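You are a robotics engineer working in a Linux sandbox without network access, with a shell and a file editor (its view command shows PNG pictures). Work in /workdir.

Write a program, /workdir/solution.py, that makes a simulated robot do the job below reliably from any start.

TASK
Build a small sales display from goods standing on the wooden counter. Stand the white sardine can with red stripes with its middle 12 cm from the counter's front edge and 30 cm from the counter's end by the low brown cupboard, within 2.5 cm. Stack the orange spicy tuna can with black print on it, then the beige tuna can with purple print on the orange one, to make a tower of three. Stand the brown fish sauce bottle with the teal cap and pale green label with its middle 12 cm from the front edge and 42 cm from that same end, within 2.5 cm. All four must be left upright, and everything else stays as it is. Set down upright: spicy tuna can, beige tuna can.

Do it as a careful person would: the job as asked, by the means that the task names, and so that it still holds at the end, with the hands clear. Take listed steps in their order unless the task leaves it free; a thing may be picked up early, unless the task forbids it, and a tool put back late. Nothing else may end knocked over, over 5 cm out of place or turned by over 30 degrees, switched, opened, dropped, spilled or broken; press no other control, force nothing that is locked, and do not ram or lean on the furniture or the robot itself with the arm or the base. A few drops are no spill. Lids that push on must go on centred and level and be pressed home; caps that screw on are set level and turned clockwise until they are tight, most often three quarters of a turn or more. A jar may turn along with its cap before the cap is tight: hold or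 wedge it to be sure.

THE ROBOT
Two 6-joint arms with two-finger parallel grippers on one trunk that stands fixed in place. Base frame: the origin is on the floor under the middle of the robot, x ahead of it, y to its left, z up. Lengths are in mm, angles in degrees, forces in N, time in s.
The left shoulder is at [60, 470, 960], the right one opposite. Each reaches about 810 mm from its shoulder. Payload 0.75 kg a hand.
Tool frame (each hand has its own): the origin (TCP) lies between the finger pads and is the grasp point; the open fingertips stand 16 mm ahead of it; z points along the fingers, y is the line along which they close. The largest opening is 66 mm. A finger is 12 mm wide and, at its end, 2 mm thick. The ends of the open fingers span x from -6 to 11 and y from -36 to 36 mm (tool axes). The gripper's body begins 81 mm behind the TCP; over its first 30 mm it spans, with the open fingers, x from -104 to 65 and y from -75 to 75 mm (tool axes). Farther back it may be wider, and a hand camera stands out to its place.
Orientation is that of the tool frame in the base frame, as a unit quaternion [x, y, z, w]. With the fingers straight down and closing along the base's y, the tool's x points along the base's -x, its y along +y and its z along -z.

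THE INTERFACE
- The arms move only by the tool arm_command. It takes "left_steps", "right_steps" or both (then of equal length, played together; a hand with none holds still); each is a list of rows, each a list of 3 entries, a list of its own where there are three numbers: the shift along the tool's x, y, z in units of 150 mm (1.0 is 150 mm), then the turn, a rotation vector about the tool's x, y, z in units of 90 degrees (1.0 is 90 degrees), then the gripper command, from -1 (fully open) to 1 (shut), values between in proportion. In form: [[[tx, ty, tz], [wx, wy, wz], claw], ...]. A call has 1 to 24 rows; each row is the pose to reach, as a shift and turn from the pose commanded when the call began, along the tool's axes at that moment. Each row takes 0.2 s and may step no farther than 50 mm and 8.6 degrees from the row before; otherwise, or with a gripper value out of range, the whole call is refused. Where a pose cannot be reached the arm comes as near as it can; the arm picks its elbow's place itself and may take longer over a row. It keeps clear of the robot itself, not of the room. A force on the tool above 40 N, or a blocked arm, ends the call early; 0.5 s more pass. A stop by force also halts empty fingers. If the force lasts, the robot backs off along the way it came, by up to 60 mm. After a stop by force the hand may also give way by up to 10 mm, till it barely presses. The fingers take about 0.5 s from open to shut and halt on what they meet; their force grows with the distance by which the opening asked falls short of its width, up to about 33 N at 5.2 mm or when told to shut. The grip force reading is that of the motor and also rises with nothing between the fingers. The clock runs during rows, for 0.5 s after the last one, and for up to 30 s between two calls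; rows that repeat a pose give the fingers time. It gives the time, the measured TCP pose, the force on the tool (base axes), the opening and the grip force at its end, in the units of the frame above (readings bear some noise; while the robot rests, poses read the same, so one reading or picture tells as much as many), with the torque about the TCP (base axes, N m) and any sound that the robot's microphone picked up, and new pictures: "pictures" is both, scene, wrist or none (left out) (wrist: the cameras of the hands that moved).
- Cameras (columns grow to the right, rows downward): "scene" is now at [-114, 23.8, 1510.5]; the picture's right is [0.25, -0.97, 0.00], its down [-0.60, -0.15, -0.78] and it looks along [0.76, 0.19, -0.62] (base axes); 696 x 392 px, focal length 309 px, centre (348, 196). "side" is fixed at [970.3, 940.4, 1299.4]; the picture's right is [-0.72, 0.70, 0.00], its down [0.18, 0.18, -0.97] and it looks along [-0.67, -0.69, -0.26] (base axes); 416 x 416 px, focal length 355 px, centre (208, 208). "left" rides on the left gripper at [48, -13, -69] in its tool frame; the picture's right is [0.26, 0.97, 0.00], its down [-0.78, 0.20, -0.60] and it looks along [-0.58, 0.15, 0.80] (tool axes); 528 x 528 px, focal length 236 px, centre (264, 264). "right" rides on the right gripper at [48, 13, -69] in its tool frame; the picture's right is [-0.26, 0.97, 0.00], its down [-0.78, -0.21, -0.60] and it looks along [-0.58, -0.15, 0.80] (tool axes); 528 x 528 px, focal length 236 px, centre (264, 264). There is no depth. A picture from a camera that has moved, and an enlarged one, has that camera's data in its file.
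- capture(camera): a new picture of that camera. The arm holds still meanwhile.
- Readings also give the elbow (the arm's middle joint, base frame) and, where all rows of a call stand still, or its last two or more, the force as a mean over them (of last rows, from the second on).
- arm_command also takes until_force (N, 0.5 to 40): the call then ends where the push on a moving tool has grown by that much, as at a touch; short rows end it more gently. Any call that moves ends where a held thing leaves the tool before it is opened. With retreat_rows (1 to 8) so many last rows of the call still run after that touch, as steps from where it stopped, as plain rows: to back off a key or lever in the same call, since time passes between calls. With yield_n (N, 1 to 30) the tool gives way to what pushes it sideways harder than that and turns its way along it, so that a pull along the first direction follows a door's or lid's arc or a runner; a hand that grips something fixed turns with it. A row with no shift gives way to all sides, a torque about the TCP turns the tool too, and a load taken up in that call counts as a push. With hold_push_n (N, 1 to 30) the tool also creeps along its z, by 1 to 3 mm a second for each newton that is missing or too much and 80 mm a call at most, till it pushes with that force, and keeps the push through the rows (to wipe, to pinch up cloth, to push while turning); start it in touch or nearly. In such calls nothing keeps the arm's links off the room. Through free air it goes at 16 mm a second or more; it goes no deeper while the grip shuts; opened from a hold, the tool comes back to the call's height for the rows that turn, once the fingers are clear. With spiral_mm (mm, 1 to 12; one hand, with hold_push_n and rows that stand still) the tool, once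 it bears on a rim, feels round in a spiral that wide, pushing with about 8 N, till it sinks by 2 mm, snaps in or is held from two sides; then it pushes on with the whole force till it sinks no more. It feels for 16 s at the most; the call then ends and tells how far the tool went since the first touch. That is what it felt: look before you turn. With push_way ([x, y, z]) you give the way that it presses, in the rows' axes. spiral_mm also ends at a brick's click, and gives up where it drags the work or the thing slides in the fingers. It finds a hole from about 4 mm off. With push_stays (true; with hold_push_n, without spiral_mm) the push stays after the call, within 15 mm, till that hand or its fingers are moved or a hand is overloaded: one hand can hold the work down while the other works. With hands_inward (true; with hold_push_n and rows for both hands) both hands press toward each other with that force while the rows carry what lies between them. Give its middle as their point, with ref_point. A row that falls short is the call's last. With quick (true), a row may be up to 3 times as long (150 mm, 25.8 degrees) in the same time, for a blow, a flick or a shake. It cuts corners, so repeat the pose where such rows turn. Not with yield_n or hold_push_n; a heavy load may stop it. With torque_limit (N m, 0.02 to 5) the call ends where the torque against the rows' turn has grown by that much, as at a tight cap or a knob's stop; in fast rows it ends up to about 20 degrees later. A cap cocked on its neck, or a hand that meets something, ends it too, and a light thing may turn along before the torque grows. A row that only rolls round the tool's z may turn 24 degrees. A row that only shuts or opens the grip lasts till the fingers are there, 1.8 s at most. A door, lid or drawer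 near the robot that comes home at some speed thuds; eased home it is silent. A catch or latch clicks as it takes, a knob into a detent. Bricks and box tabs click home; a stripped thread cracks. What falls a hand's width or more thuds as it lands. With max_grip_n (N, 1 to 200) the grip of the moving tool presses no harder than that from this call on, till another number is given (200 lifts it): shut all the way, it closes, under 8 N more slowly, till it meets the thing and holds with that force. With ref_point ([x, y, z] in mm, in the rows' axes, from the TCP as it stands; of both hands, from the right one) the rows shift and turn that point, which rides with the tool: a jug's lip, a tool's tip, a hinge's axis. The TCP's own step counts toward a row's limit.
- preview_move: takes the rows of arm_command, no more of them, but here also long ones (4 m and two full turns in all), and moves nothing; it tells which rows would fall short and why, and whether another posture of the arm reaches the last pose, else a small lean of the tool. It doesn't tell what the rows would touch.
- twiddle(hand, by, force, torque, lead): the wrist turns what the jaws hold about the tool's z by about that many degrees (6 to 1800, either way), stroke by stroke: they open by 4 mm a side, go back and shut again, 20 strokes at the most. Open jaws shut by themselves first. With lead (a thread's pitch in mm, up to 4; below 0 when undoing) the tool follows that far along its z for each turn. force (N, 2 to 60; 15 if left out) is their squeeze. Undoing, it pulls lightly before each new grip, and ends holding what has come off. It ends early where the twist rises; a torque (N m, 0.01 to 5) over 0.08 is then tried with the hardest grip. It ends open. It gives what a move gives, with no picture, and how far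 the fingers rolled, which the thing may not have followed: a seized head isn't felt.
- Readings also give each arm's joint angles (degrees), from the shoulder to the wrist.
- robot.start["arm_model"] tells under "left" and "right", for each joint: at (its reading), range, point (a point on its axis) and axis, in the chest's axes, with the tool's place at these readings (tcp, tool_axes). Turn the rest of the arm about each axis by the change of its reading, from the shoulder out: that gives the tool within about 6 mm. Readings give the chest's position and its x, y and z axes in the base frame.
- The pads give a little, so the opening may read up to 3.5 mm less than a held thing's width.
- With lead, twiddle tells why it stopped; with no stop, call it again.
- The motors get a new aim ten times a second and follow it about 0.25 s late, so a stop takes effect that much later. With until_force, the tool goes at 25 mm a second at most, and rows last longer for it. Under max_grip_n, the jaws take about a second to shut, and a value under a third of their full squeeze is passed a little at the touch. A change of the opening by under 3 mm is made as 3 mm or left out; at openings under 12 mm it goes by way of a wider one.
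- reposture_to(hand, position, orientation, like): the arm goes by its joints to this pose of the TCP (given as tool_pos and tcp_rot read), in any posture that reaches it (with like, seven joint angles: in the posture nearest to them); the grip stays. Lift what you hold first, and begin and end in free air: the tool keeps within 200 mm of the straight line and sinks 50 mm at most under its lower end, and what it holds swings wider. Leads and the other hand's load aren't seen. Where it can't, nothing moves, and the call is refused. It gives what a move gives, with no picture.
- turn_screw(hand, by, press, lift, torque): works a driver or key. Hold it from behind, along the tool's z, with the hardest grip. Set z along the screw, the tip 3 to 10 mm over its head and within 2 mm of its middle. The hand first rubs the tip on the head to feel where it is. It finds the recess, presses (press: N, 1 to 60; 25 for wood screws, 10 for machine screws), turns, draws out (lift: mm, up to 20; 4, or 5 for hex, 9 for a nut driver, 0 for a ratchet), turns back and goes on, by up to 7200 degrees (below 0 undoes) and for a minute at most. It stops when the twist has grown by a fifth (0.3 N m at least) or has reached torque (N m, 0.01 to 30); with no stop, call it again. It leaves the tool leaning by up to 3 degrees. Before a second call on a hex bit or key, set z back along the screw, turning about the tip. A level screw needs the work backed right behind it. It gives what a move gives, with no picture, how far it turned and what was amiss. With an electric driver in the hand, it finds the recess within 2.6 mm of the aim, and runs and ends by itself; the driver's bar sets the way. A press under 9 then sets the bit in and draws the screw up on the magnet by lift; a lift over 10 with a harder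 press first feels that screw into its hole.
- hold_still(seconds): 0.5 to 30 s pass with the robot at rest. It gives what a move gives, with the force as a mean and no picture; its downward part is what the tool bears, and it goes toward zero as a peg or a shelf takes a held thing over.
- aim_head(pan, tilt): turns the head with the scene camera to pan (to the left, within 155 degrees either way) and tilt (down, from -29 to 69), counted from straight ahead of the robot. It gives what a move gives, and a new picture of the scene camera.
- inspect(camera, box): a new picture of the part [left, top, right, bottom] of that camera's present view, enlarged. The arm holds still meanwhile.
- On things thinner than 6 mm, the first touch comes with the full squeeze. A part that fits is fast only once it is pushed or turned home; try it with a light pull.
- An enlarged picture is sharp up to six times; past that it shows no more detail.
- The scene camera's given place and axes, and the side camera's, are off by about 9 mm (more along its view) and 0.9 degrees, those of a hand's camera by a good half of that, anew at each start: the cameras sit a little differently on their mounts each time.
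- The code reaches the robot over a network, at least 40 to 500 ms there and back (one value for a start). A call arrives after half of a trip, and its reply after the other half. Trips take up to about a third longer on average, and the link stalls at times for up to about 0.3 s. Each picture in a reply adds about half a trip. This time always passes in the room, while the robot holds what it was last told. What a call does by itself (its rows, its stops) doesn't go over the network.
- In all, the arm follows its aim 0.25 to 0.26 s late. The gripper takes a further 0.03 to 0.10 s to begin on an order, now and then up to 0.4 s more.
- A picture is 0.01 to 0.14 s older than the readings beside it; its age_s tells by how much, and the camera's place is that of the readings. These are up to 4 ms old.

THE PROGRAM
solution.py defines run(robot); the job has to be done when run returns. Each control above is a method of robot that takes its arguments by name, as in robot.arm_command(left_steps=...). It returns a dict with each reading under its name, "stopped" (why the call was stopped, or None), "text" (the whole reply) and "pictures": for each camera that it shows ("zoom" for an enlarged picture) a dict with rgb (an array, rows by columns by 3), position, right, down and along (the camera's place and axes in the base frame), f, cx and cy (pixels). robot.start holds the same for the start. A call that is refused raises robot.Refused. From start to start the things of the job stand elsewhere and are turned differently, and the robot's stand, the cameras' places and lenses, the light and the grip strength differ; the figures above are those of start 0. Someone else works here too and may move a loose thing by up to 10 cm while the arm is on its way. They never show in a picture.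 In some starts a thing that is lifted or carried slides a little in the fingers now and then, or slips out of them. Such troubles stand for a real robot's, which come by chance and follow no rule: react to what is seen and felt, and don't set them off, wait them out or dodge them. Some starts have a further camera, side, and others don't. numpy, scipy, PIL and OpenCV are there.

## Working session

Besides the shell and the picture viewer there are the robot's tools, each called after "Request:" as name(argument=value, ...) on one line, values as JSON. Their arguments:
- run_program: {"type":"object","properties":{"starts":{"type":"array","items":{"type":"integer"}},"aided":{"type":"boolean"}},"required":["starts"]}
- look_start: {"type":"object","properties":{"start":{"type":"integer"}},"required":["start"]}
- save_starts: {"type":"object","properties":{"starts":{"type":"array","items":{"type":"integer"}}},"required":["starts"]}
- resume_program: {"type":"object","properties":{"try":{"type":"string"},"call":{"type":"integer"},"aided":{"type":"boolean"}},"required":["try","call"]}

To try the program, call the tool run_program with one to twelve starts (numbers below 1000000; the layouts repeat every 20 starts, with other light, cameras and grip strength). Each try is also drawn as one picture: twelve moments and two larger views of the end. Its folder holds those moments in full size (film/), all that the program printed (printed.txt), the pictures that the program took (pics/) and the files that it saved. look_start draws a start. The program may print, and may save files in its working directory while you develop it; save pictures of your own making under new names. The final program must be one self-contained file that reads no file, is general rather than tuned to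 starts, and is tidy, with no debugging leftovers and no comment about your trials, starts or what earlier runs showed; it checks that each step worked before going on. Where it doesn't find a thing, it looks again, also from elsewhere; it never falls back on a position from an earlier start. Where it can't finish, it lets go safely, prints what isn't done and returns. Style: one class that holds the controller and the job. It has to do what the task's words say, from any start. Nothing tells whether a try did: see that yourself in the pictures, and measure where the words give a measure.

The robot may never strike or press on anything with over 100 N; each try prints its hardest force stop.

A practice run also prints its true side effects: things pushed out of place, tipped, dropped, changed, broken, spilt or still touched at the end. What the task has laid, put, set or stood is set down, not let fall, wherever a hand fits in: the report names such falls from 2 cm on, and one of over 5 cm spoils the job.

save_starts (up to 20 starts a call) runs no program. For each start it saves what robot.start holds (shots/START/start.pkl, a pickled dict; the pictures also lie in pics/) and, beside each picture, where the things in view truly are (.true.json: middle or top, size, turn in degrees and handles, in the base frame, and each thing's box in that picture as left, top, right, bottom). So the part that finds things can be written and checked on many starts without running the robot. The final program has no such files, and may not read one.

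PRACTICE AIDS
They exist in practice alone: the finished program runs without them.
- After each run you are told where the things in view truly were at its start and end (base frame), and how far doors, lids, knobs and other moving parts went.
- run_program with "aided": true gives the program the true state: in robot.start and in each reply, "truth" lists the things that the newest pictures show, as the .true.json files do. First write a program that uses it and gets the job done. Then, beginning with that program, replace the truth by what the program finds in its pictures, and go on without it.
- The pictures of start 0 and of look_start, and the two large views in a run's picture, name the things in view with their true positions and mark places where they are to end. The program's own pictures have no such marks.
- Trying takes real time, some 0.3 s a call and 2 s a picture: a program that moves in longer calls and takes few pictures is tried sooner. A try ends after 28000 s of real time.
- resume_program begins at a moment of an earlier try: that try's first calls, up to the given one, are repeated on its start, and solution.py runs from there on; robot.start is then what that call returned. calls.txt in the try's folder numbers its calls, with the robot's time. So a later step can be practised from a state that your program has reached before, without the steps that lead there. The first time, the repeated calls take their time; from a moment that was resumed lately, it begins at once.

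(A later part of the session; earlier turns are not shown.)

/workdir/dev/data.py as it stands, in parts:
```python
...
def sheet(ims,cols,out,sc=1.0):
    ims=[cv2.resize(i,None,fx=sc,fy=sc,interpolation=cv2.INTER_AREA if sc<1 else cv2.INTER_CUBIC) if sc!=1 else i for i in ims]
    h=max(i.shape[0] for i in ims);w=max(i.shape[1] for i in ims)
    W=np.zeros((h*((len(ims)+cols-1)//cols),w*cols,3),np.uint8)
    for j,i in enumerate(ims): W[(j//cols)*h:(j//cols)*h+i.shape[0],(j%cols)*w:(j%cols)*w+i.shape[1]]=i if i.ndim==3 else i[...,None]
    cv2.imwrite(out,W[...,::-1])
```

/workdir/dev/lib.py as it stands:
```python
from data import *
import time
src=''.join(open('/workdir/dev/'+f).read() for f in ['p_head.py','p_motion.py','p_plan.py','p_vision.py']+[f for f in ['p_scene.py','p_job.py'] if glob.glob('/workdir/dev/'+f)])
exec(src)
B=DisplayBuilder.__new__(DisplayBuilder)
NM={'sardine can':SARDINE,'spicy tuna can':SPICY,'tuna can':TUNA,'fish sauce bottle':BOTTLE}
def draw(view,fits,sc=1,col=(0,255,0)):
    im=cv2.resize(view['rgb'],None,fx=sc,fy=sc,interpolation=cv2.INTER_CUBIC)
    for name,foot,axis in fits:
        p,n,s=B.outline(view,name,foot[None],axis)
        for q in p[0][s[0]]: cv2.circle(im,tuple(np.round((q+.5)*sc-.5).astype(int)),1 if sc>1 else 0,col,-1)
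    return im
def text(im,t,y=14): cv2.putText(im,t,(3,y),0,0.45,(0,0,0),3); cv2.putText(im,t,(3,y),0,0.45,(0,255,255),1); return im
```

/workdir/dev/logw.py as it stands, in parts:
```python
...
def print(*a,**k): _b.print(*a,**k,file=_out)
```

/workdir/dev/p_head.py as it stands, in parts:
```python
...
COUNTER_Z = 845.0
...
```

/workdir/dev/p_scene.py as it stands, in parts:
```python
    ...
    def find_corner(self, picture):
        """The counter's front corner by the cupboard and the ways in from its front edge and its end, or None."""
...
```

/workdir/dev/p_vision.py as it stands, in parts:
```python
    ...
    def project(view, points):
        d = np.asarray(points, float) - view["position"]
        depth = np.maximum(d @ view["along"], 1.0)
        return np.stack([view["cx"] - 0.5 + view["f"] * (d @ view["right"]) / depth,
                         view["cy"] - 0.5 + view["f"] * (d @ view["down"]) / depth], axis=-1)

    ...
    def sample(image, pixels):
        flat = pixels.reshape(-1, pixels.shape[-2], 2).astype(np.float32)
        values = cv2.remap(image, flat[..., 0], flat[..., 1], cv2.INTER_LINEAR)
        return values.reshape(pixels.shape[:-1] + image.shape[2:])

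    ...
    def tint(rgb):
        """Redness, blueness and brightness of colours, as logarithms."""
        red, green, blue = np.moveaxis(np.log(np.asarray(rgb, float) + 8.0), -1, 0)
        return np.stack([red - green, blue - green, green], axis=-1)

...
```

Request:
run_program(starts=[40,41,42,44,45,47,50,52,54,55,57,59])

```text
start 40: the program ran to its end; ended at 307 s after 170 calls; force stops 0; side effects: none; picture: runs/014_start40/film.png
truly, at the start (base frame, mm): sardine can middle [588.0, 199.0, 888.0], turned -134.0 degrees; counter front top [505.0, -319.0, 845.0], turned -90.0 degrees; spicy tuna can middle [460.0, 222.0, 889.0], turned -88.0 degrees; tuna can middle [578.0, -66.0, 889.0], turned -64.0 degrees; fish sauce bottle middle [532.0, -252.0, 930.0], turned -107.0 degrees; fish sauce cap middle [532.0, -252.0, 1011.0], turned -107.0 degrees; refill bottle cap middle [700.0, -225.0, 1033.0], turned -90.0 degrees
truly, at the end (base frame, mm): sardine can middle [495.0, 44.0, 888.0], turned -120.0 degrees; counter front top [505.0, -319.0, 845.0], turned -90.0 degrees; spicy tuna can middle [495.0, 48.0, 975.0], turned -118.0 degrees; tuna can middle [497.0, 44.0, 1063.0], turned -37.0 degrees; fish sauce bottle middle [491.0, -68.0, 930.0], turned -87.0 degrees; fish sauce cap middle [491.0, -68.0, 1011.0], turned -87.0 degrees; refill bottle cap middle [700.0, -225.0, 1033.0], turned -90.0 degrees
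truly, parts that move: top counter drawer slides from 0 (shut) to 475 (open) mm: 0 at the start, 0 to 0 on the way, 0 at the end; ink pad lid turns from 0 (shut) to 180 (open) degrees: 180 at the start, 180 to 180 on the way, 180 at the end; second counter drawer slides from 0 (shut) to 475 (open) mm: 0 at the start, 0 to 0 on the way, 0 at the end

start 41: the program ran to its end; ended at 288 s after 190 calls; force stops 0; side effects: none; picture: runs/014_start41/film.png
truly, at the start (base frame, mm): sardine can middle [485.0, 122.0, 888.0], turned 88.0 degrees; counter front top [455.0, -319.0, 845.0], turned -90.0 degrees; spicy tuna can middle [376.0, 153.0, 889.0], turned 99.0 degrees; tuna can middle [505.0, -152.0, 889.0], turned 170.0 degrees; fish sauce bottle middle [405.0, -221.0, 930.0], turned -128.0 degrees; fish sauce cap middle [405.0, -221.0, 1011.0], turned -128.0 degrees; refill bottle cap middle [650.0, -225.0, 1033.0], turned -90.0 degrees; empty refill bottle middle [650.0, -225.0, 942.0], turned -90.0 degrees
truly, at the end (base frame, mm): sardine can middle [453.0, 53.0, 888.0], turned 87.0 degrees; counter front top [455.0, -319.0, 845.0], turned -90.0 degrees; spicy tuna can middle [452.0, 54.0, 975.0], turned 125.0 degrees; tuna can middle [454.0, 51.0, 1063.0], turned -159.0 degrees; fish sauce bottle middle [454.0, -73.0, 930.0], turned -117.0 degrees; refill bottle cap middle [650.0, -225.0, 1033.0], turned -90.0 degrees; fish sauce cap middle [454.0, -73.0, 1011.0], turned -117.0 degrees; empty refill bottle middle [650.0, -225.0, 942.0], turned -90.0 degrees
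truly, parts that move: top counter drawer slides from 0 (shut) to 475 (open) mm: 0 at the start, 0 to 0 on the way, 0 at the end; second counter drawer slides from 0 (shut) to 475 (open) mm: 0 at the start, 0 to 0 on the way, 0 at the end; kitchen scale tare button slides from 0 (shut) to 2 (open) mm: -0 at the start, -0 to -0 on the way, -0 at the end; left counter cupboard door turns from 0 (shut) to 108 (open) degrees: 0 at the start, 0 to 0 on the way, 0 at the end

start 42: the program ran to its end; ended at 324 s after 192 calls; force stops 0; side effects: none; picture: runs/014_start42/film.png
truly, at the start (base frame, mm): sardine can middle [487.0, 185.0, 888.0], turned -138.0 degrees; counter front top [405.0, -269.0, 845.0], turned -90.0 degrees; spicy tuna can middle [364.0, 214.0, 889.0], turned 63.0 degrees; tuna can middle [460.0, -140.0, 889.0], turned 118.0 degrees; fish sauce bottle middle [352.0, -163.0, 930.0], turned 7.0 degrees; fish sauce cap middle [352.0, -163.0, 1011.0], turned 7.0 degrees; refill bottle cap middle [600.0, -175.0, 1033.0], turned -90.0 degrees; empty refill bottle middle [600.0, -175.0, 942.0], turned -90.0 degrees; credit slip pad middle [605.0, 170.0, 849.0], turned -93.0 degrees; credit slip middle [600.0, -78.0, 846.0], its own corners [[535.0, -114.0, 845.0], [662.0, -118.0, 845.0], [665.0, -42.0, 845.0], [538.0, -38.0, 845.0]], 100% lying open; coin middle [575.0, 40.0, 846.0], turned -90.0 degrees; coin middle [630.0, 0.0, 846.0], turned -40.0 degrees
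truly, at the end (base frame, mm): sardine can middle [399.0, 97.0, 888.0], turned -121.0 degrees; counter front top [405.0, -269.0, 845.0], turned -90.0 degrees; spicy tuna can middle [400.0, 96.0, 975.0], turned 69.0 degrees; tuna can middle [401.0, 96.0, 1063.0], turned 156.0 degrees; fish sauce bottle middle [400.0, -14.0, 930.0], turned 9.0 degrees; refill bottle cap middle [600.0, -175.0, 1033.0], turned -90.0 degrees; fish sauce cap middle [400.0, -14.0, 1011.0], turned 9.0 degrees; empty refill bottle middle [600.0, -175.0, 942.0], turned -90.0 degrees; kitchen scale tare button middle [569.0, -505.0, 864.0], slid to -0.0 (shut 0.0, open 2.0); soy sauce cap middle [580.0, -715.0, 1033.0], turned -160.0 degrees; calculator middle [630.0, 320.0, 855.0], turned -86.0 degrees
truly, parts that move: kitchen scale tare button slides from 0 (shut) to 2 (open) mm: -0 at the start, -0 to -0 on the way, -0 at the end; top counter drawer slides from 0 (shut) to 475 (open) mm: 0 at the start, 0 to 0 on the way, 0 at the end; second counter drawer slides from 0 (shut) to 475 (open) mm: 0 at the start, 0 to 0 on the way, 0 at the end

start 44: the program ran to its end; ended at 371 s after 235 calls; force stops 0; side effects: none; picture: runs/014_start44/film.png
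truly, at the start (base frame, mm): sardine can middle [527.0, 214.0, 888.0], turned 108.0 degrees; counter front top [455.0, -269.0, 845.0], turned -90.0 degrees; spicy tuna can middle [420.0, 235.0, 889.0], turned -16.0 degrees; tuna can middle [505.0, -168.0, 889.0], turned 157.0 degrees; fish sauce bottle middle [407.0, -207.0, 930.0], turned 79.0 degrees; fish sauce cap middle [407.0, -207.0, 1011.0], turned 79.0 degrees; refill bottle cap middle [650.0, -175.0, 1033.0], turned -90.0 degrees; credit slip pad middle [655.0, 170.0, 849.0], turned -93.0 degrees; empty refill bottle middle [650.0, -175.0, 942.0], turned -90.0 degrees; calculator middle [680.0, 320.0, 855.0], turned -86.0 degrees; coin middle [625.0, 40.0, 846.0], turned -90.0 degrees
truly, at the end (base frame, mm): sardine can middle [448.0, 102.0, 888.0], turned 24.0 degrees; counter front top [455.0, -269.0, 845.0], turned -90.0 degrees; spicy tuna can middle [448.0, 102.0, 975.0], turned -29.0 degrees; tuna can middle [445.0, 101.0, 1063.0], turned -164.0 degrees; fish sauce bottle middle [444.0, -18.0, 930.0], turned 87.0 degrees; refill bottle cap middle [650.0, -175.0, 1033.0], turned -90.0 degrees; fish sauce cap middle [444.0, -18.0, 1011.0], turned 87.0 degrees; empty refill bottle middle [650.0, -175.0, 942.0], turned -90.0 degrees
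truly, parts that move: kitchen scale tare button slides from 0 (shut) to 2 (open) mm: -0 at the start, -0 to -0 on the way, -0 at the end; top counter drawer slides from 0 (shut) to 475 (open) mm: 0 at the start, 0 to 0 on the way, 0 at the end; ink pad lid turns from 0 (shut) to 180 (open) degrees: 180 at the start, 180 to 180 on the way, 180 at the end; second counter drawer slides from 0 (shut) to 475 (open) mm: 0 at the start, 0 to 0 on the way, 0 at the end; left counter cupboard door turns from 0 (shut) to 108 (open) degrees: 0 at the start, 0 to 0 on the way, 0 at the end

start 45: the program ran to its end; ended at 271 s after 143 calls; force stops 0; side effects: none; picture: runs/014_start45/film.png
truly, at the start (base frame, mm): sardine can middle [497.0, 197.0, 888.0], turned -53.0 degrees; counter front top [405.0, -319.0, 845.0], turned -90.0 degrees; spicy tuna can middle [371.0, 207.0, 889.0], turned 79.0 degrees; tuna can middle [476.0, -104.0, 889.0], turned 35.0 degrees; fish sauce bottle middle [336.0, -257.0, 930.0], turned -53.0 degrees; fish sauce cap middle [336.0, -257.0, 1011.0], turned -53.0 degrees; refill bottle cap middle [600.0, -225.0, 1033.0], turned -90.0 degrees; coin middle [575.0, -10.0, 846.0], turned -90.0 degrees; empty refill bottle middle [600.0, -225.0, 942.0], turned -90.0 degrees; credit slip pad middle [605.0, 120.0, 849.0], turned -93.0 degrees; credit slip middle [600.0, -128.0, 846.0], its own corners [[535.0, -164.0, 845.0], [662.0, -168.0, 845.0], [665.0, -92.0, 845.0], [538.0, -88.0, 845.0]], 100% lying open; coin middle [630.0, -50.0, 846.0], turned -40.0 degrees; calculator middle [630.0, 270.0, 855.0], turned -86.0 degrees
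truly, at the end (base frame, mm): sardine can middle [402.0, 50.0, 888.0], turned -54.0 degrees; counter front top [405.0, -319.0, 845.0], turned -90.0 degrees; spicy tuna can middle [404.0, 50.0, 975.0], turned 68.0 degrees; tuna can middle [405.0, 49.0, 1063.0], turned 81.0 degrees; fish sauce bottle middle [403.0, -73.0, 930.0], turned -42.0 degrees; refill bottle cap middle [600.0, -225.0, 1033.0], turned -90.0 degrees; fish sauce cap middle [403.0, -73.0, 1011.0], turned -42.0 degrees; empty refill bottle middle [600.0, -225.0, 942.0], turned -90.0 degrees; calculator middle [630.0, 270.0, 855.0], turned -86.0 degrees
truly, parts that move: kitchen scale tare button slides from 0 (shut) to 2 (open) mm: -0 at the start, -0 to -0 on the way, -0 at the end; top counter drawer slides from 0 (shut) to 475 (open) mm: 0 at the start, 0 to 0 on the way, 0 at the end; ink pad lid turns from 0 (shut) to 180 (open) degrees: 180 at the start, 180 to 180 on the way, 180 at the end; second counter drawer slides from 0 (shut) to 475 (open) mm: 0 at the start, 0 to 0 on the way, 0 at the end

start 47: the program ran to its end; ended at 259 s after 162 calls; force stops 0; side effects: none; picture: runs/014_start47/film.png
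truly, at the start (base frame, mm): sardine can middle [506.0, 207.0, 888.0], turned 0.0 degrees; counter front top [455.0, -269.0, 845.0], turned -90.0 degrees; spicy tuna can middle [383.0, 208.0, 889.0], turned 54.0 degrees; tuna can middle [503.0, -219.0, 889.0], turned -87.0 degrees; fish sauce bottle middle [410.0, -149.0, 930.0], turned 14.0 degrees; fish sauce cap middle [410.0, -149.0, 1011.0], turned 14.0 degrees; refill bottle cap middle [650.0, -175.0, 1033.0], turned -90.0 degrees; empty refill bottle middle [650.0, -175.0, 942.0], turned -90.0 degrees; coin middle [625.0, 40.0, 846.0], turned -90.0 degrees; credit slip middle [650.0, -78.0, 846.0], its own corners [[585.0, -114.0, 845.0], [712.0, -118.0, 845.0], [715.0, -42.0, 845.0], [588.0, -38.0, 845.0]], 100% lying open
truly, at the end (base frame, mm): sardine can middle [450.0, 98.0, 888.0], turned -7.0 degrees; counter front top [455.0, -269.0, 845.0], turned -90.0 degrees; spicy tuna can middle [450.0, 98.0, 975.0], turned 46.0 degrees; tuna can middle [451.0, 96.0, 1063.0], turned -78.0 degrees; fish sauce bottle middle [453.0, -22.0, 930.0], turned 19.0 degrees; refill bottle cap middle [650.0, -175.0, 1033.0], turned -90.0 degrees; fish sauce cap middle [453.0, -22.0, 1011.0], turned 19.0 degrees; empty refill bottle middle [650.0, -175.0, 942.0], turned -90.0 degrees; kitchen scale tare button middle [619.0, -505.0, 864.0], slid to -0.0 (shut 0.0, open 2.0)
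truly, parts that move: kitchen scale tare button slides from 0 (shut) to 2 (open) mm: -0 at the start, -0 to -0 on the way, -0 at the end; top counter drawer slides from 0 (shut) to 475 (open) mm: 0 at the start, 0 to 0 on the way, 0 at the end; ink pad lid turns from 0 (shut) to 180 (open) degrees: 180 at the start, 180 to 180 on the way, 180 at the end; second counter drawer slides from 0 (shut) to 475 (open) mm: 0 at the start, 0 to 0 on the way, 0 at the end

start 50: the program ran to its end; ended at 245 s after 154 calls; force stops 0; side effects: none; picture: runs/014_start50/film.png
truly, at the start (base frame, mm): sardine can middle [499.0, 168.0, 888.0], turned -63.0 degrees; counter front top [455.0, -319.0, 845.0], turned -90.0 degrees; spicy tuna can middle [374.0, 205.0, 889.0], turned 173.0 degrees; tuna can middle [490.0, -173.0, 889.0], turned 119.0 degrees; fish sauce bottle middle [387.0, -223.0, 930.0], turned 129.0 degrees; fish sauce cap middle [387.0, -223.0, 1011.0], turned 129.0 degrees; refill bottle cap middle [650.0, -225.0, 1033.0], turned -90.0 degrees; empty refill bottle middle [650.0, -225.0, 942.0], turned -90.0 degrees; coin middle [625.0, -10.0, 846.0], turned -90.0 degrees; credit slip middle [650.0, -128.0, 846.0], its own corners [[585.0, -164.0, 845.0], [712.0, -168.0, 845.0], [715.0, -92.0, 845.0], [588.0, -88.0, 845.0]], 100% lying open
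truly, at the end (base frame, mm): sardine can middle [446.0, 40.0, 888.0], turned -60.0 degrees; counter front top [455.0, -319.0, 845.0], turned -90.0 degrees; spicy tuna can middle [441.0, 41.0, 975.0], turned -177.0 degrees; tuna can middle [441.0, 42.0, 1063.0], turned -132.0 degrees; fish sauce bottle middle [444.0, -64.0, 930.0], turned 139.0 degrees; refill bottle cap middle [650.0, -225.0, 1033.0], turned -90.0 degrees; fish sauce cap middle [444.0, -64.0, 1011.0], turned 139.0 degrees; empty refill bottle middle [650.0, -225.0, 942.0], turned -90.0 degrees
truly, parts that move: top counter drawer slides from 0 (shut) to 475 (open) mm: 0 at the start, 0 to 0 on the way, 0 at the end; ink pad lid turns from 0 (shut) to 180 (open) degrees: 180 at the start, 180 to 180 on the way, 180 at the end; second counter drawer slides from 0 (shut) to 475 (open) mm: 0 at the start, 0 to 0 on the way, 0 at the end

start 52: the program ran to its end; ended at 304 s after 202 calls; force stops 0; side effects: none; picture: runs/014_start52/film.png
truly, at the start (base frame, mm): sardine can middle [481.0, 258.0, 888.0], turned 111.0 degrees; counter front top [405.0, -269.0, 845.0], turned -90.0 degrees; spicy tuna can middle [333.0, 267.0, 889.0], turned 2.0 degrees; tuna can middle [457.0, -171.0, 889.0], turned 56.0 degrees; fish sauce bottle middle [350.0, -179.0, 930.0], turned -98.0 degrees; fish sauce cap middle [350.0, -179.0, 1011.0], turned -98.0 degrees; refill bottle cap middle [600.0, -175.0, 1033.0], turned -90.0 degrees; empty refill bottle middle [600.0, -175.0, 942.0], turned -90.0 degrees; coin middle [575.0, 40.0, 846.0], turned -90.0 degrees; credit slip pad middle [605.0, 170.0, 849.0], turned -93.0 degrees; credit slip middle [600.0, -78.0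, 846.0], its own corners [[535.0, -114.0, 845.0], [662.0, -118.0, 845.0], [665.0, -42.0, 845.0], [538.0, -38.0, 845.0]], 100% lying open; coin middle [630.0, 0.0, 846.0], turned -40.0 degrees; calculator middle [630.0, 320.0, 855.0], turned -86.0 degrees
truly, at the end (base frame, mm): sardine can middle [398.0, 103.0, 888.0], turned 107.0 degrees; counter front top [405.0, -269.0, 845.0], turned -90.0 degrees; spicy tuna can middle [402.0, 105.0, 975.0], turned -27.0 degrees; tuna can middle [400.0, 109.0, 1063.0], turned 91.0 degrees; fish sauce bottle middle [403.0, -21.0, 930.0], turned -83.0 degrees; refill bottle cap middle [600.0, -175.0, 1033.0], turned -90.0 degrees; fish sauce cap middle [403.0, -21.0, 1011.0], turned -83.0 degrees; empty refill bottle middle [600.0, -175.0, 942.0], turned -90.0 degrees; kitchen scale tare button middle [569.0, -505.0, 864.0], slid to -0.0 (shut 0.0, open 2.0); calculator middle [630.0, 320.0, 855.0], turned -86.0 degrees; soy sauce cap middle [580.0, -715.0, 1033.0], turned -160.0 degrees
truly, parts that move: kitchen scale tare button slides from 0 (shut) to 2 (open) mm: -0 at the start, -0 to -0 on the way, -0 at the end; top counter drawer slides from 0 (shut) to 475 (open) mm: 0 at the start, 0 to 0 on the way, 0 at the end; ink pad lid turns from 0 (shut) to 180 (open) degrees: 180 at the start, 180 to 180 on the way, 180 at the end; second counter drawer slides from 0 (shut) to 475 (open) mm: 0 at the start, 0 to 0 on the way, 0 at the end

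start 54: the program ran to its end; ended at 381 s after 236 calls; force stops 1, the hardest at 40 N; side effects: none; picture: runs/014_start54/film.png
truly, at the start (base frame, mm): sardine can middle [529.0, 227.0, 888.0], turned -140.0 degrees; counter front top [505.0, -269.0, 845.0], turned -90.0 degrees; spicy tuna can middle [416.0, 215.0, 889.0], turned -81.0 degrees; tuna can middle [553.0, -219.0, 889.0], turned -6.0 degrees; fish sauce bottle middle [468.0, -164.0, 930.0], turned -139.0 degrees; fish sauce cap middle [468.0, -164.0, 1011.0], turned -139.0 degrees; refill bottle cap middle [700.0, -175.0, 1033.0], turned -90.0 degrees
truly, at the end (base frame, mm): sardine can middle [501.0, 101.0, 888.0], turned -124.0 degrees; counter front top [505.0, -269.0, 845.0], turned -90.0 degrees; spicy tuna can middle [502.0, 101.0, 975.0], turned -87.0 degrees; tuna can middle [500.0, 103.0, 1063.0], turned -47.0 degrees; fish sauce bottle middle [495.0, -18.0, 930.0], turned -130.0 degrees; refill bottle cap middle [700.0, -175.0, 1033.0], turned -90.0 degrees; fish sauce cap middle [495.0, -18.0, 1011.0], turned -130.0 degrees
truly, parts that move: top counter drawer slides from 0 (shut) to 475 (open) mm: 0 at the start, 0 to 0 on the way, 0 at the end; ink pad lid turns from 0 (shut) to 180 (open) degrees: 180 at the start, 180 to 180 on the way, 180 at the end; second counter drawer slides from 0 (shut) to 475 (open) mm: 0 at the start, 0 to 0 on the way, 0 at the end

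start 55: the program ran to its end; ended at 276 s after 163 calls; force stops 0; side effects: none; picture: runs/014_start55/film.png
truly, at the start (base frame, mm): sardine can middle [536.0, 169.0, 888.0], turned 133.0 degrees; counter front top [455.0, -319.0, 845.0], turned -90.0 degrees; spicy tuna can middle [399.0, 144.0, 889.0], turned 22.0 degrees; tuna can middle [513.0, -65.0, 889.0], turned 21.0 degrees; fish sauce bottle middle [439.0, -256.0, 930.0], turned 125.0 degrees; fish sauce cap middle [439.0, -256.0, 1011.0], turned 125.0 degrees; refill bottle cap middle [650.0, -225.0, 1033.0], turned -90.0 degrees
truly, at the end (base frame, mm): sardine can middle [450.0, 45.0, 888.0], turned -178.0 degrees; counter front top [455.0, -319.0, 845.0], turned -90.0 degrees; spicy tuna can middle [449.0, 43.0, 975.0], turned -5.0 degrees; tuna can middle [448.0, 46.0, 1063.0], turned 34.0 degrees; fish sauce bottle middle [448.0, -70.0, 930.0], turned 141.0 degrees; refill bottle cap middle [650.0, -225.0, 1033.0], turned -90.0 degrees; fish sauce cap middle [448.0, -70.0, 1011.0], turned 141.0 degrees; empty refill bottle middle [650.0, -225.0, 942.0], turned -90.0 degrees
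truly, parts that move: top counter drawer slides from 0 (shut) to 475 (open) mm: 0 at the start, 0 to 0 on the way, 0 at the end; ink pad lid turns from 0 (shut) to 180 (open) degrees: 180 at the start, 180 to 180 on the way, 180 at the end; second counter drawer slides from 0 (shut) to 475 (open) mm: 0 at the start, 0 to 0 on the way, 0 at the end; kitchen scale tare button slides from 0 (shut) to 2 (open) mm: -0 at the start, -0 to -0 on the way, -0 at the end

start 57: the program ran to its end; ended at 21 s after 9 calls; force stops 0; side effects: none; picture: runs/014_start57/film.png
truly, at the start (base frame, mm): sardine can middle [559.0, 191.0, 888.0], turned -50.0 degrees; counter front top [505.0, -369.0, 845.0], turned -90.0 degrees; spicy tuna can middle [430.0, 187.0, 889.0], turned 151.0 degrees; tuna can middle [549.0, -191.0, 889.0], turned -43.0 degrees; fish sauce bottle middle [518.0, -297.0, 930.0], turned 92.0 degrees; fish sauce cap middle [518.0, -297.0, 1011.0], turned 92.0 degrees
truly, at the end (base frame, mm): sardine can middle [559.0, 191.0, 888.0], turned -50.0 degrees; counter front top [505.0, -369.0, 845.0], turned -90.0 degrees; spicy tuna can middle [430.0, 187.0, 889.0], turned 151.0 degrees; tuna can middle [549.0, -191.0, 889.0], turned -43.0 degrees; fish sauce bottle middle [518.0, -297.0, 930.0], turned 92.0 degrees; fish sauce cap middle [518.0, -297.0, 1011.0], turned 92.0 degrees; refill bottle cap middle [700.0, -275.0, 1033.0], turned -90.0 degrees; empty refill bottle middle [700.0, -275.0, 942.0], turned -90.0 degrees

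start 59: the program ran to its end; ended at 297 s after 163 calls; force stops 0; side effects: none; picture: runs/014_start59/film.png
truly, at the start (base frame, mm): sardine can middle [506.0, 192.0, 888.0], turned 84.0 degrees; counter front top [455.0, -319.0, 845.0], turned -90.0 degrees; spicy tuna can middle [394.0, 176.0, 889.0], turned -177.0 degrees; tuna can middle [477.0, -95.0, 889.0], turned -16.0 degrees; fish sauce bottle middle [475.0, -238.0, 930.0], turned 180.0 degrees; fish sauce cap middle [475.0, -238.0, 1011.0], turned 180.0 degrees; refill bottle cap middle [650.0, -225.0, 1033.0], turned -90.0 degrees; credit slip pad middle [655.0, 120.0, 849.0], turned -93.0 degrees; empty refill bottle middle [650.0, -225.0, 942.0], turned -90.0 degrees; coin middle [625.0, -10.0, 846.0], turned -90.0 degrees
truly, at the end (base frame, mm): sardine can middle [440.0, 62.0, 888.0], turned 59.0 degrees; counter front top [455.0, -319.0, 845.0], turned -90.0 degrees; spicy tuna can middle [441.0, 63.0, 975.0], turned 175.0 degrees; tuna can middle [443.0, 62.0, 1063.0], turned 26.0 degrees; fish sauce bottle middle [443.0, -68.0, 930.0], turned -160.0 degrees; refill bottle cap middle [650.0, -225.0, 1033.0], turned -90.0 degrees; fish sauce cap middle [443.0, -68.0, 1011.0], turned -160.0 degrees; empty refill bottle middle [650.0, -225.0, 942.0], turned -90.0 degrees
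truly, parts that move: top counter drawer slides from 0 (shut) to 475 (open) mm: 0 at the start, 0 to 0 on the way, 0 at the end; ink pad lid turns from 0 (shut) to 180 (open) degrees: 180 at the start, 180 to 180 on the way, 180 at the end; second counter drawer slides from 0 (shut) to 475 (open) mm: 0 at the start, 0 to 0 on the way, 0 at the end
```

```bash
cd /workdir/dev && cat ../runs/014_start57/out.txt | cut -c1-200; python3 summ.py 014 | cut -c1-400; python3 show.py 014_start57 all /tmp/a.png 3 0.9
```

```text
8 #3 mount left [ 3.1  1.  11. ] [ 0.1 -0.3 -0.1  0.4]
16 #6 mount right [ 3.6  3.9 -2.9] [-0.  -0.2  0.   0.1]
21 #9 Traceback (most recent call last):
  File "solution.py", line 1316, in run
    self.build()
    ~~~~~~~~~~^^
  File "solution.py", line 1289, in build
    self.find_counter()
    ~~~~~~~~~~~~~~~~~^^
  File "solution.py", line 805, in find_counter
    raise RuntimeError("the counter's corner is not to be seen")
RuntimeError: the counter's corner is not to be seen

Stopped: the counter's corner is not to be seen
Not done: the sardine can is not in its place.
Not done: the spicy tuna can is not in its place.
Not done: the beige tuna can is not in its place.
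Not done: the fish sauce bottle is not in its place.
40 |#12 sar-l |#44 spi-l look(0.28,j9) |#59 spi-l |#98 bei-r look(0.69,j38) |#136 fis-r
41 |#12 sar-r |#43 spi-l look(0.22,j21) |#58 spi-l |#97 fis-r |#125 bei-r |#162 fis-r
42 |#12 sar-l |#44 spi-l |#82 fis-r |#109 bei-r |#151 fis-r look(0.44,j39) look(0.4,j13) |#161 fis-r
44 |#11 sar-l |#42 spi-l |#80 fis-r look(0.46,j23) look(0.45,j18) #92 FAIL(51.9) |#104 fis-r look(0.47,j36) look(0.44,j24) look(0.41,j6) |#118 fis-r |#144 bei-r |#183 fis-r #196 FAIL(51.5) |#209 fis-r load0.56
45 |#12 sar-l |#42 spi-l |#79 bei-r |#116 fis-r
47 |#12 sar-l look(0.14,j19) |#24 sar-r |#56 spi-l |#91 bei-r |#134 fis-r
50 |#12 sar-l |#45 spi-l |#87 bei-r |#128 fis-r
52 |#12 sar-l |#42 spi-l |#92 fis-r #105 FAIL(50.0) |#117 fis-r slide32 load0.61 #132 FAIL(51.8) |#143 bei-r |#176 fis-r
54 |#12 sar-l |#46 spi-l |#84 bei-r #103 stopped stopped in row 3 (right #103 FAIL(53.2) |#123 bei-r |#158 bei-l |#199 fis-r
55 |#12 sar-l |#45 spi-l look(0.26,j23) |#60 spi-l |#99 bei-r |#136 fis-r
57 Stopped: the counter's corner is not to be seen Not done: the sardine can is not in its place. Not done: the spicy tuna can is not in its place. Not done: the beige tuna can is not in its place. Not done: the fish sauce bottle is not in its place.
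59 |#12 sar-l look(0.23,j23) |#24 sar-r |#56 spi-l |#91 bei-r |#136 fis-r
9
```

View /tmp/a.png

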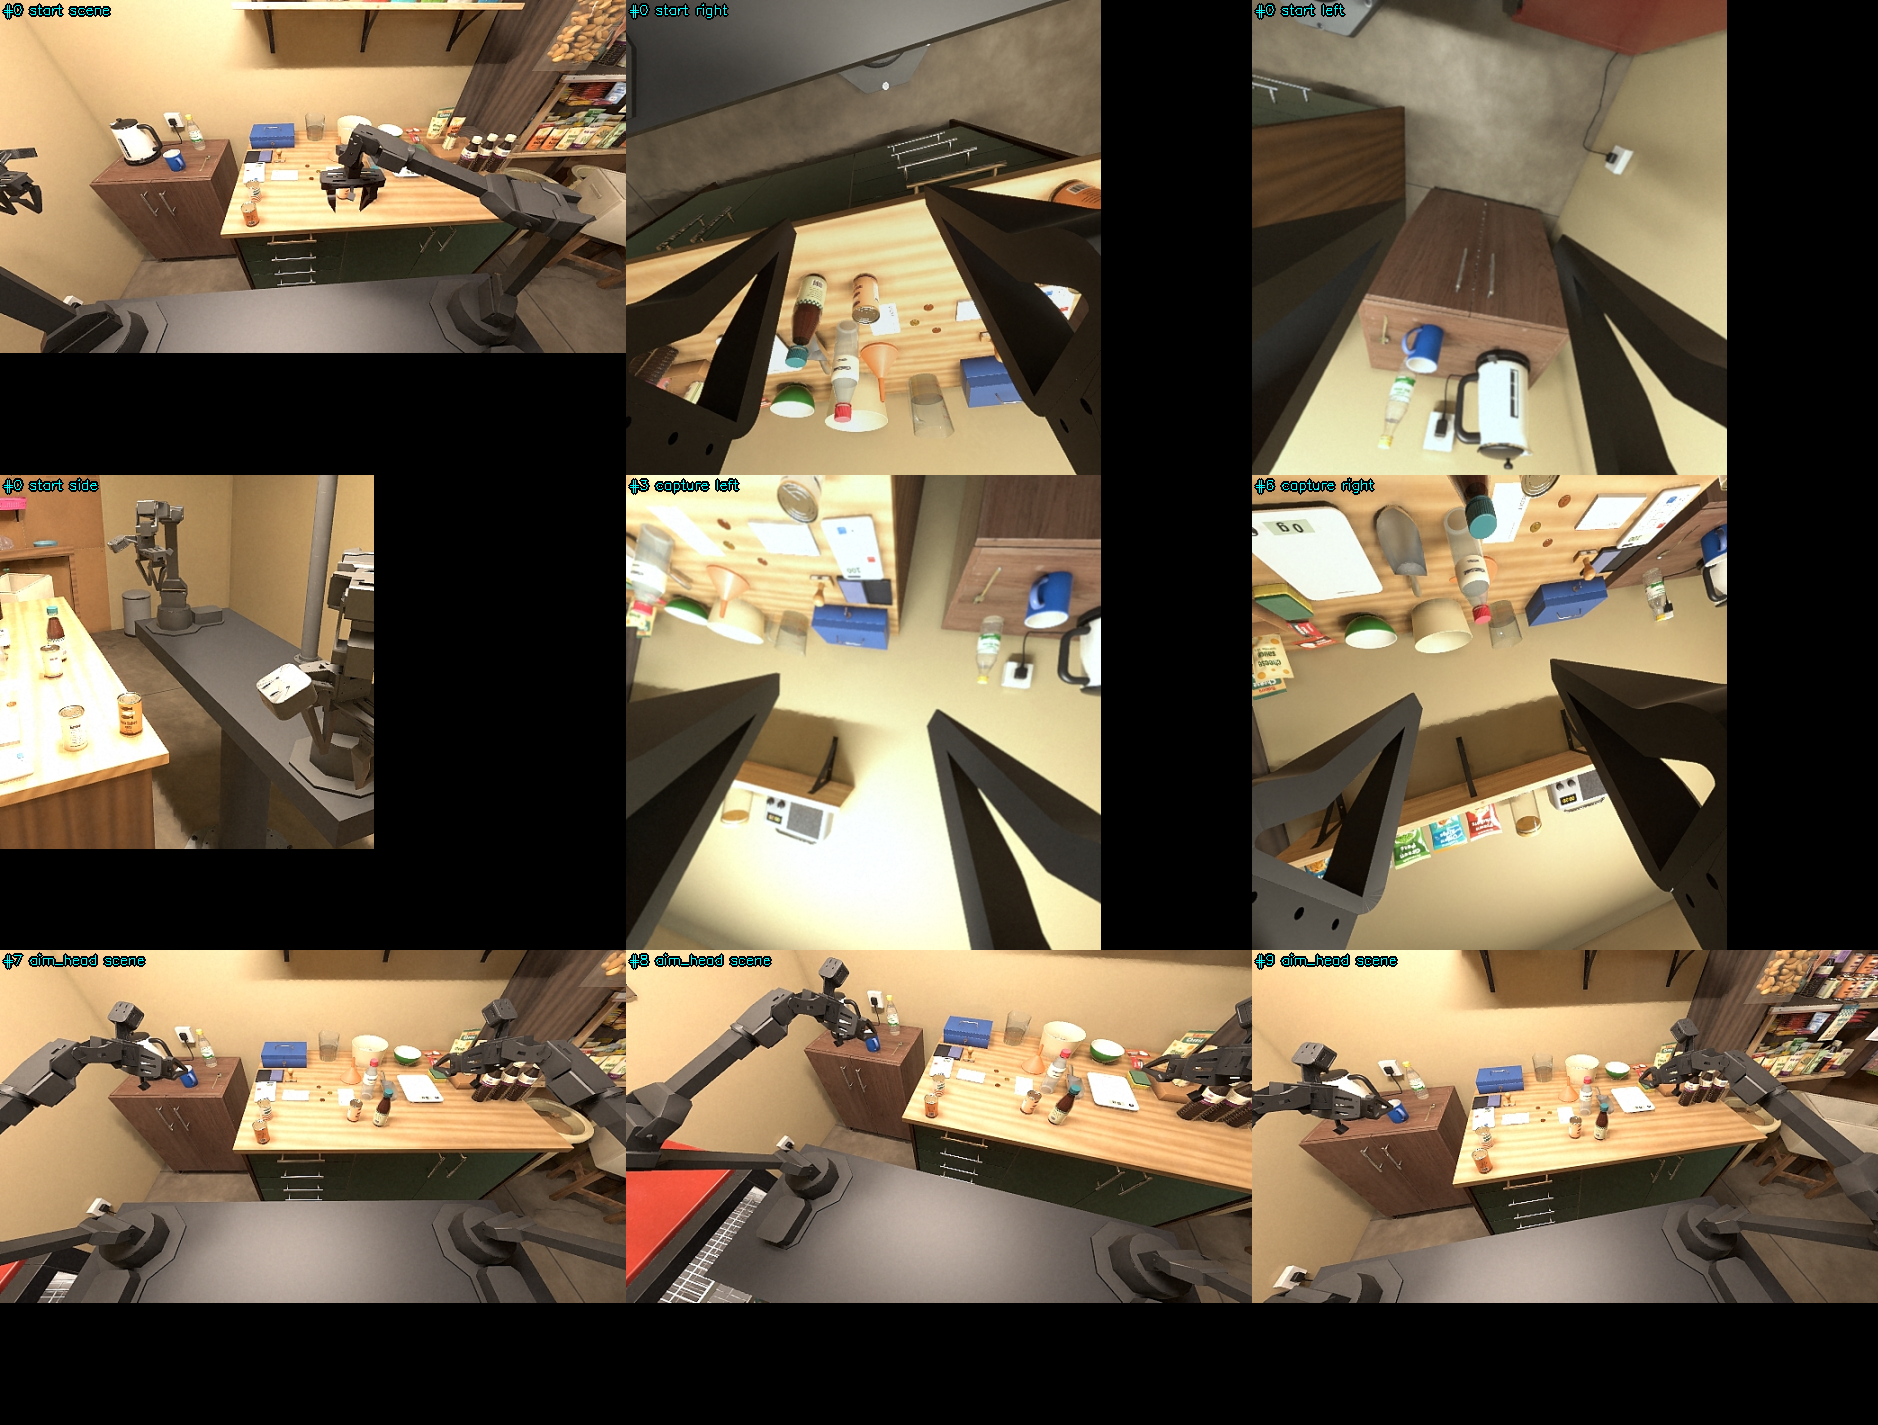

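```bash
cd /workdir/dev && cat > t57.py <<'E'
from lib import *
L=pickle.load(open('/workdir/runs/014_start57/log.pkl','rb'))
ims=[]
for c,k,o in L:
    if c=='aim_head':
        picture=o['pictures']['scene']
        xs, ys = np.arange(120.0, 760.0, 2.0), np.arange(-420.0, 640.0, 2.0)
        plane = np.stack(np.broadcast_arrays(xs[:, None], ys[None], COUNTER_Z), axis=-1)
        rgb=B.sample(cv2.GaussianBlur(picture["rgb"], (0, 0), 0.7), B.project(picture, plane))
        colours = B.tint(rgb)
        warm = (colours[..., 0] > 0.05) & (colours[..., 1] < -0.12)
        level = np.percentile(colours[..., 2][warm], 75)
        top = cv2.morphologyEx((warm & (colours[..., 2] > level - 0.5)).astype(np.uint8), cv2.MORPH_OPEN, np.ones((7, 7)))
        ims+=[rgb[::-1,::-1].copy(),np.dstack([top*255]*3)[::-1,::-1].copy()]
        print(rgb[150:160,200], B.find_corner(picture))
sheet(ims[:4],2,'/tmp/a.png')
E
python3 t57.py | head -14; ls ../shots | wc -l; cat data.py
```

```text
[[255 249 191]
 [254 249 192]
 [254 250 193]
 [254 250 195]
 [254 251 196]
 [254 252 197]
 [254 253 199]
 [255 254 201]
 [255 254 200]
 [255 253 199]] None
[[254 249 193]
 [255 251 195]
 [255 252 197]
 [255 253 199]
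20
import pickle,glob,numpy as np,cv2
from scipy.spatial.transform import Rotation as Rot
np.set_printoptions(suppress=True,precision=1,linewidth=200)
def items(run):
    L=pickle.load(open(run+'/log.pkl','rb')); T={}; tag={}; last=None
    for i,(n,k,o) in enumerate(L):
        if n=='note': tag=k; continue
        for t in o.get('truth') or []: T[t['name']]=t
        if 'left_tool_pos' in o: last=o
        for cn,c in (o.get('pictures') or {}).items():
            yield dict(run=run,i=i,call=n,args=k,cam=cn,pic=c,T=dict(T),now=last,**(tag if n!='start' else {'tag':'start'}))
RUNS=sorted(glob.glob('/workdir/runs/00[56]_start*'),key=lambda r:int(r.split('start')[1]))
def sheet(ims,cols,out,sc=1.0):
    ims=[cv2.resize(i,None,fx=sc,fy=sc,interpolation=cv2.INTER_AREA if sc<1 else cv2.INTER_CUBIC) if sc!=1 else i for i in ims]
    h=max(i.shape[0] for i in ims);w=max(i.shape[1] for i in ims)
    W=np.zeros((h*((len(ims)+cols-1)//cols),w*cols,3),np.uint8)
    for j,i in enumerate(ims): W[(j//cols)*h:(j//cols)*h+i.shape[0],(j%cols)*w:(j%cols)*w+i.shape[1]]=i if i.ndim==3 else i[...,None]
    cv2.imwrite(out,W[...,::-1])
```

View /tmp/a.png

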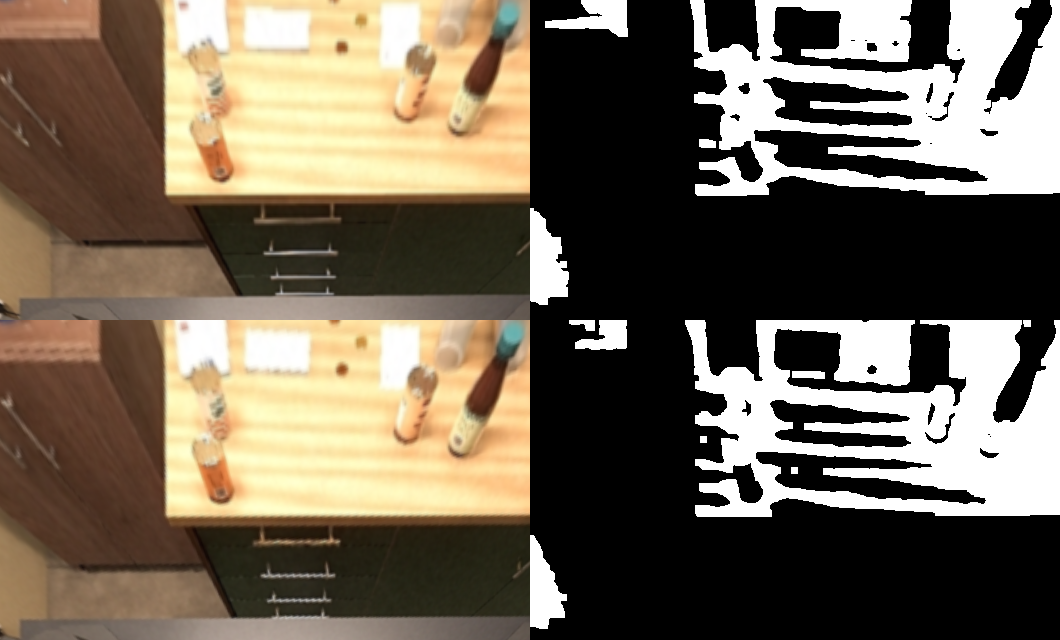

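Request:
save_starts(starts=[60,61,62,63,64,65,66,67,68,69,70,71,72,73,74,75,76,77,78,79])

```text
shots/60: start.pkl, pics/000_scene.true.json, pics/000_right.true.json, pics/000_left.true.json, pics/000_side.true.json
shots/61: start.pkl, pics/000_scene.true.json, pics/000_right.true.json, pics/000_left.true.json, pics/000_side.true.json
shots/62: start.pkl, pics/000_scene.true.json, pics/000_right.true.json, pics/000_left.true.json, pics/000_side.true.json
shots/63: start.pkl, pics/000_scene.true.json, pics/000_right.true.json, pics/000_left.true.json, pics/000_side.true.json
shots/64: start.pkl, pics/000_scene.true.json, pics/000_right.true.json, pics/000_left.true.json, pics/000_side.true.json
shots/65: start.pkl, pics/000_scene.true.json, pics/000_right.true.json, pics/000_left.true.json, pics/000_side.true.json
shots/66: start.pkl, pics/000_scene.true.json, pics/000_right.true.json, pics/000_left.true.json, pics/000_side.true.json
shots/67: start.pkl, pics/000_scene.true.json, pics/000_right.true.json, pics/000_left.true.json, pics/000_side.true.json
shots/68: start.pkl, pics/000_scene.true.json, pics/000_right.true.json, pics/000_left.true.json, pics/000_side.true.json
shots/69: start.pkl, pics/000_scene.true.json, pics/000_right.true.json, pics/000_left.true.json, pics/000_side.true.json
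shots/70: start.pkl, pics/000_scene.true.json, pics/000_right.true.json, pics/000_left.true.json, pics/000_side.true.json
shots/71: start.pkl, pics/000_scene.true.json, pics/000_right.true.json, pics/000_left.true.json, pics/000_side.true.json
shots/72: start.pkl, pics/000_scene.true.json, pics/000_right.true.json, pics/000_left.true.json, pics/000_side.true.json
shots/73: start.pkl, pics/000_scene.true.json, pics/000_right.true.json, pics/000_left.true.json, pics/000_side.true.json
shots/74: start.pkl, pics/000_scene.true.json, pics/000_right.true.json, pics/000_left.true.json, pics/000_side.true.json
shots/75: start.pkl, pics/000_scene.true.json, pics/000_right.true.json, pics/000_left.true.json, pics/000_side.true.json
shots/76: start.pkl, pics/000_scene.true.json, pics/000_right.true.json, pics/000_left.true.json, pics/000_side.true.json
shots/77: start.pkl, pics/000_scene.true.json, pics/000_right.true.json, pics/000_left.true.json, pics/000_side.true.json
shots/78: start.pkl, pics/000_scene.true.json, pics/000_right.true.json, pics/000_left.true.json, pics/000_side.true.json
shots/79: start.pkl, pics/000_scene.true.json, pics/000_right.true.json, pics/000_left.true.json, pics/000_side.true.json
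```

Request:
save_starts(starts=[80,81,82,83,84,85,86,87,88,89,90,91,92,93,94,95,96,97,98,99])

```text
shots/80: start.pkl, pics/000_scene.true.json, pics/000_right.true.json, pics/000_left.true.json, pics/000_side.true.json
shots/81: start.pkl, pics/000_scene.true.json, pics/000_right.true.json, pics/000_left.true.json, pics/000_side.true.json
shots/82: start.pkl, pics/000_scene.true.json, pics/000_right.true.json, pics/000_left.true.json, pics/000_side.true.json
shots/83: start.pkl, pics/000_scene.true.json, pics/000_right.true.json, pics/000_left.true.json, pics/000_side.true.json
shots/84: start.pkl, pics/000_scene.true.json, pics/000_right.true.json, pics/000_left.true.json, pics/000_side.true.json
shots/85: start.pkl, pics/000_scene.true.json, pics/000_right.true.json, pics/000_left.true.json, pics/000_side.true.json
shots/86: start.pkl, pics/000_scene.true.json, pics/000_right.true.json, pics/000_left.true.json, pics/000_side.true.json
shots/87: start.pkl, pics/000_scene.true.json, pics/000_right.true.json, pics/000_left.true.json, pics/000_side.true.json
shots/88: start.pkl, pics/000_scene.true.json, pics/000_right.true.json, pics/000_left.true.json, pics/000_side.true.json
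shots/89: start.pkl, pics/000_scene.true.json, pics/000_right.true.json, pics/000_left.true.json, pics/000_side.true.json
shots/90: start.pkl, pics/000_scene.true.json, pics/000_right.true.json, pics/000_left.true.json, pics/000_side.true.json
shots/91: start.pkl, pics/000_scene.true.json, pics/000_right.true.json, pics/000_left.true.json, pics/000_side.true.json
shots/92: start.pkl, pics/000_scene.true.json, pics/000_right.true.json, pics/000_left.true.json, pics/000_side.true.json
shots/93: start.pkl, pics/000_scene.true.json, pics/000_right.true.json, pics/000_left.true.json, pics/000_side.true.json
shots/94: start.pkl, pics/000_scene.true.json, pics/000_right.true.json, pics/000_left.true.json, pics/000_side.true.json
shots/95: start.pkl, pics/000_scene.true.json, pics/000_right.true.json, pics/000_left.true.json, pics/000_side.true.json
shots/96: start.pkl, pics/000_scene.true.json, pics/000_right.true.json, pics/000_left.true.json, pics/000_side.true.json
shots/97: start.pkl, pics/000_scene.true.json, pics/000_right.true.json, pics/000_left.true.json, pics/000_side.true.json
shots/98: start.pkl, pics/000_scene.true.json, pics/000_right.true.json, pics/000_left.true.json, pics/000_side.true.json
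shots/99: start.pkl, pics/000_scene.true.json, pics/000_right.true.json, pics/000_left.true.json, pics/000_side.true.json
```

Request:
save_starts(starts=[100,101,102,103,104,105,106,107,108,109,110,111,112,113,114,115,116,117,118,119])

```text
shots/100: start.pkl, pics/000_scene.true.json, pics/000_right.true.json, pics/000_left.true.json, pics/000_side.true.json
shots/101: start.pkl, pics/000_scene.true.json, pics/000_right.true.json, pics/000_left.true.json, pics/000_side.true.json
shots/102: start.pkl, pics/000_scene.true.json, pics/000_right.true.json, pics/000_left.true.json, pics/000_side.true.json
shots/103: start.pkl, pics/000_scene.true.json, pics/000_right.true.json, pics/000_left.true.json, pics/000_side.true.json
shots/104: start.pkl, pics/000_scene.true.json, pics/000_right.true.json, pics/000_left.true.json, pics/000_side.true.json
shots/105: start.pkl, pics/000_scene.true.json, pics/000_right.true.json, pics/000_left.true.json, pics/000_side.true.json
shots/106: start.pkl, pics/000_scene.true.json, pics/000_right.true.json, pics/000_left.true.json, pics/000_side.true.json
shots/107: start.pkl, pics/000_scene.true.json, pics/000_right.true.json, pics/000_left.true.json, pics/000_side.true.json
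shots/108: start.pkl, pics/000_scene.true.json, pics/000_right.true.json, pics/000_left.true.json, pics/000_side.true.json
shots/109: start.pkl, pics/000_scene.true.json, pics/000_right.true.json, pics/000_left.true.json, pics/000_side.true.json
shots/110: start.pkl, pics/000_scene.true.json, pics/000_right.true.json, pics/000_left.true.json, pics/000_side.true.json
shots/111: start.pkl, pics/000_scene.true.json, pics/000_right.true.json, pics/000_left.true.json, pics/000_side.true.json
shots/112: start.pkl, pics/000_scene.true.json, pics/000_right.true.json, pics/000_left.true.json, pics/000_side.true.json
shots/113: start.pkl, pics/000_scene.true.json, pics/000_right.true.json, pics/000_left.true.json, pics/000_side.true.json
shots/114: start.pkl, pics/000_scene.true.json, pics/000_right.true.json, pics/000_left.true.json, pics/000_side.true.json
shots/115: start.pkl, pics/000_scene.true.json, pics/000_right.true.json, pics/000_left.true.json, pics/000_side.true.json
shots/116: start.pkl, pics/000_scene.true.json, pics/000_right.true.json, pics/000_left.true.json, pics/000_side.true.json
shots/117: start.pkl, pics/000_scene.true.json, pics/000_right.true.json, pics/000_left.true.json, pics/000_side.true.json
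shots/118: start.pkl, pics/000_scene.true.json, pics/000_right.true.json, pics/000_left.true.json, pics/000_side.true.json
shots/119: start.pkl, pics/000_scene.true.json, pics/000_right.true.json, pics/000_left.true.json, pics/000_side.true.json
```

Request:
save_starts(starts=[120,121,122,123,124,125,126,127,128,129,130,131,132,133,134,135,136,137,138,139])

```text
shots/120: start.pkl, pics/000_scene.true.json, pics/000_right.true.json, pics/000_left.true.json, pics/000_side.true.json
shots/121: start.pkl, pics/000_scene.true.json, pics/000_right.true.json, pics/000_left.true.json, pics/000_side.true.json
shots/122: start.pkl, pics/000_scene.true.json, pics/000_right.true.json, pics/000_left.true.json, pics/000_side.true.json
shots/123: start.pkl, pics/000_scene.true.json, pics/000_right.true.json, pics/000_left.true.json, pics/000_side.true.json
shots/124: start.pkl, pics/000_scene.true.json, pics/000_right.true.json, pics/000_left.true.json, pics/000_side.true.json
shots/125: start.pkl, pics/000_scene.true.json, pics/000_right.true.json, pics/000_left.true.json, pics/000_side.true.json
shots/126: start.pkl, pics/000_scene.true.json, pics/000_right.true.json, pics/000_left.true.json, pics/000_side.true.json
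shots/127: start.pkl, pics/000_scene.true.json, pics/000_right.true.json, pics/000_left.true.json, pics/000_side.true.json
shots/128: start.pkl, pics/000_scene.true.json, pics/000_right.true.json, pics/000_left.true.json, pics/000_side.true.json
shots/129: start.pkl, pics/000_scene.true.json, pics/000_right.true.json, pics/000_left.true.json, pics/000_side.true.json
shots/130: start.pkl, pics/000_scene.true.json, pics/000_right.true.json, pics/000_left.true.json, pics/000_side.true.json
shots/131: start.pkl, pics/000_scene.true.json, pics/000_right.true.json, pics/000_left.true.json, pics/000_side.true.json
shots/132: start.pkl, pics/000_scene.true.json, pics/000_right.true.json, pics/000_left.true.json, pics/000_side.true.json
shots/133: start.pkl, pics/000_scene.true.json, pics/000_right.true.json, pics/000_left.true.json, pics/000_side.true.json
shots/134: start.pkl, pics/000_scene.true.json, pics/000_right.true.json, pics/000_left.true.json, pics/000_side.true.json
shots/135: start.pkl, pics/000_scene.true.json, pics/000_right.true.json, pics/000_left.true.json, pics/000_side.true.json
shots/136: start.pkl, pics/000_scene.true.json, pics/000_right.true.json, pics/000_left.true.json, pics/000_side.true.json
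shots/137: start.pkl, pics/000_scene.true.json, pics/000_right.true.json, pics/000_left.true.json, pics/000_side.true.json
shots/138: start.pkl, pics/000_scene.true.json, pics/000_right.true.json, pics/000_left.true.json, pics/000_side.true.json
shots/139: start.pkl, pics/000_scene.true.json, pics/000_right.true.json, pics/000_left.true.json, pics/000_side.true.json
```

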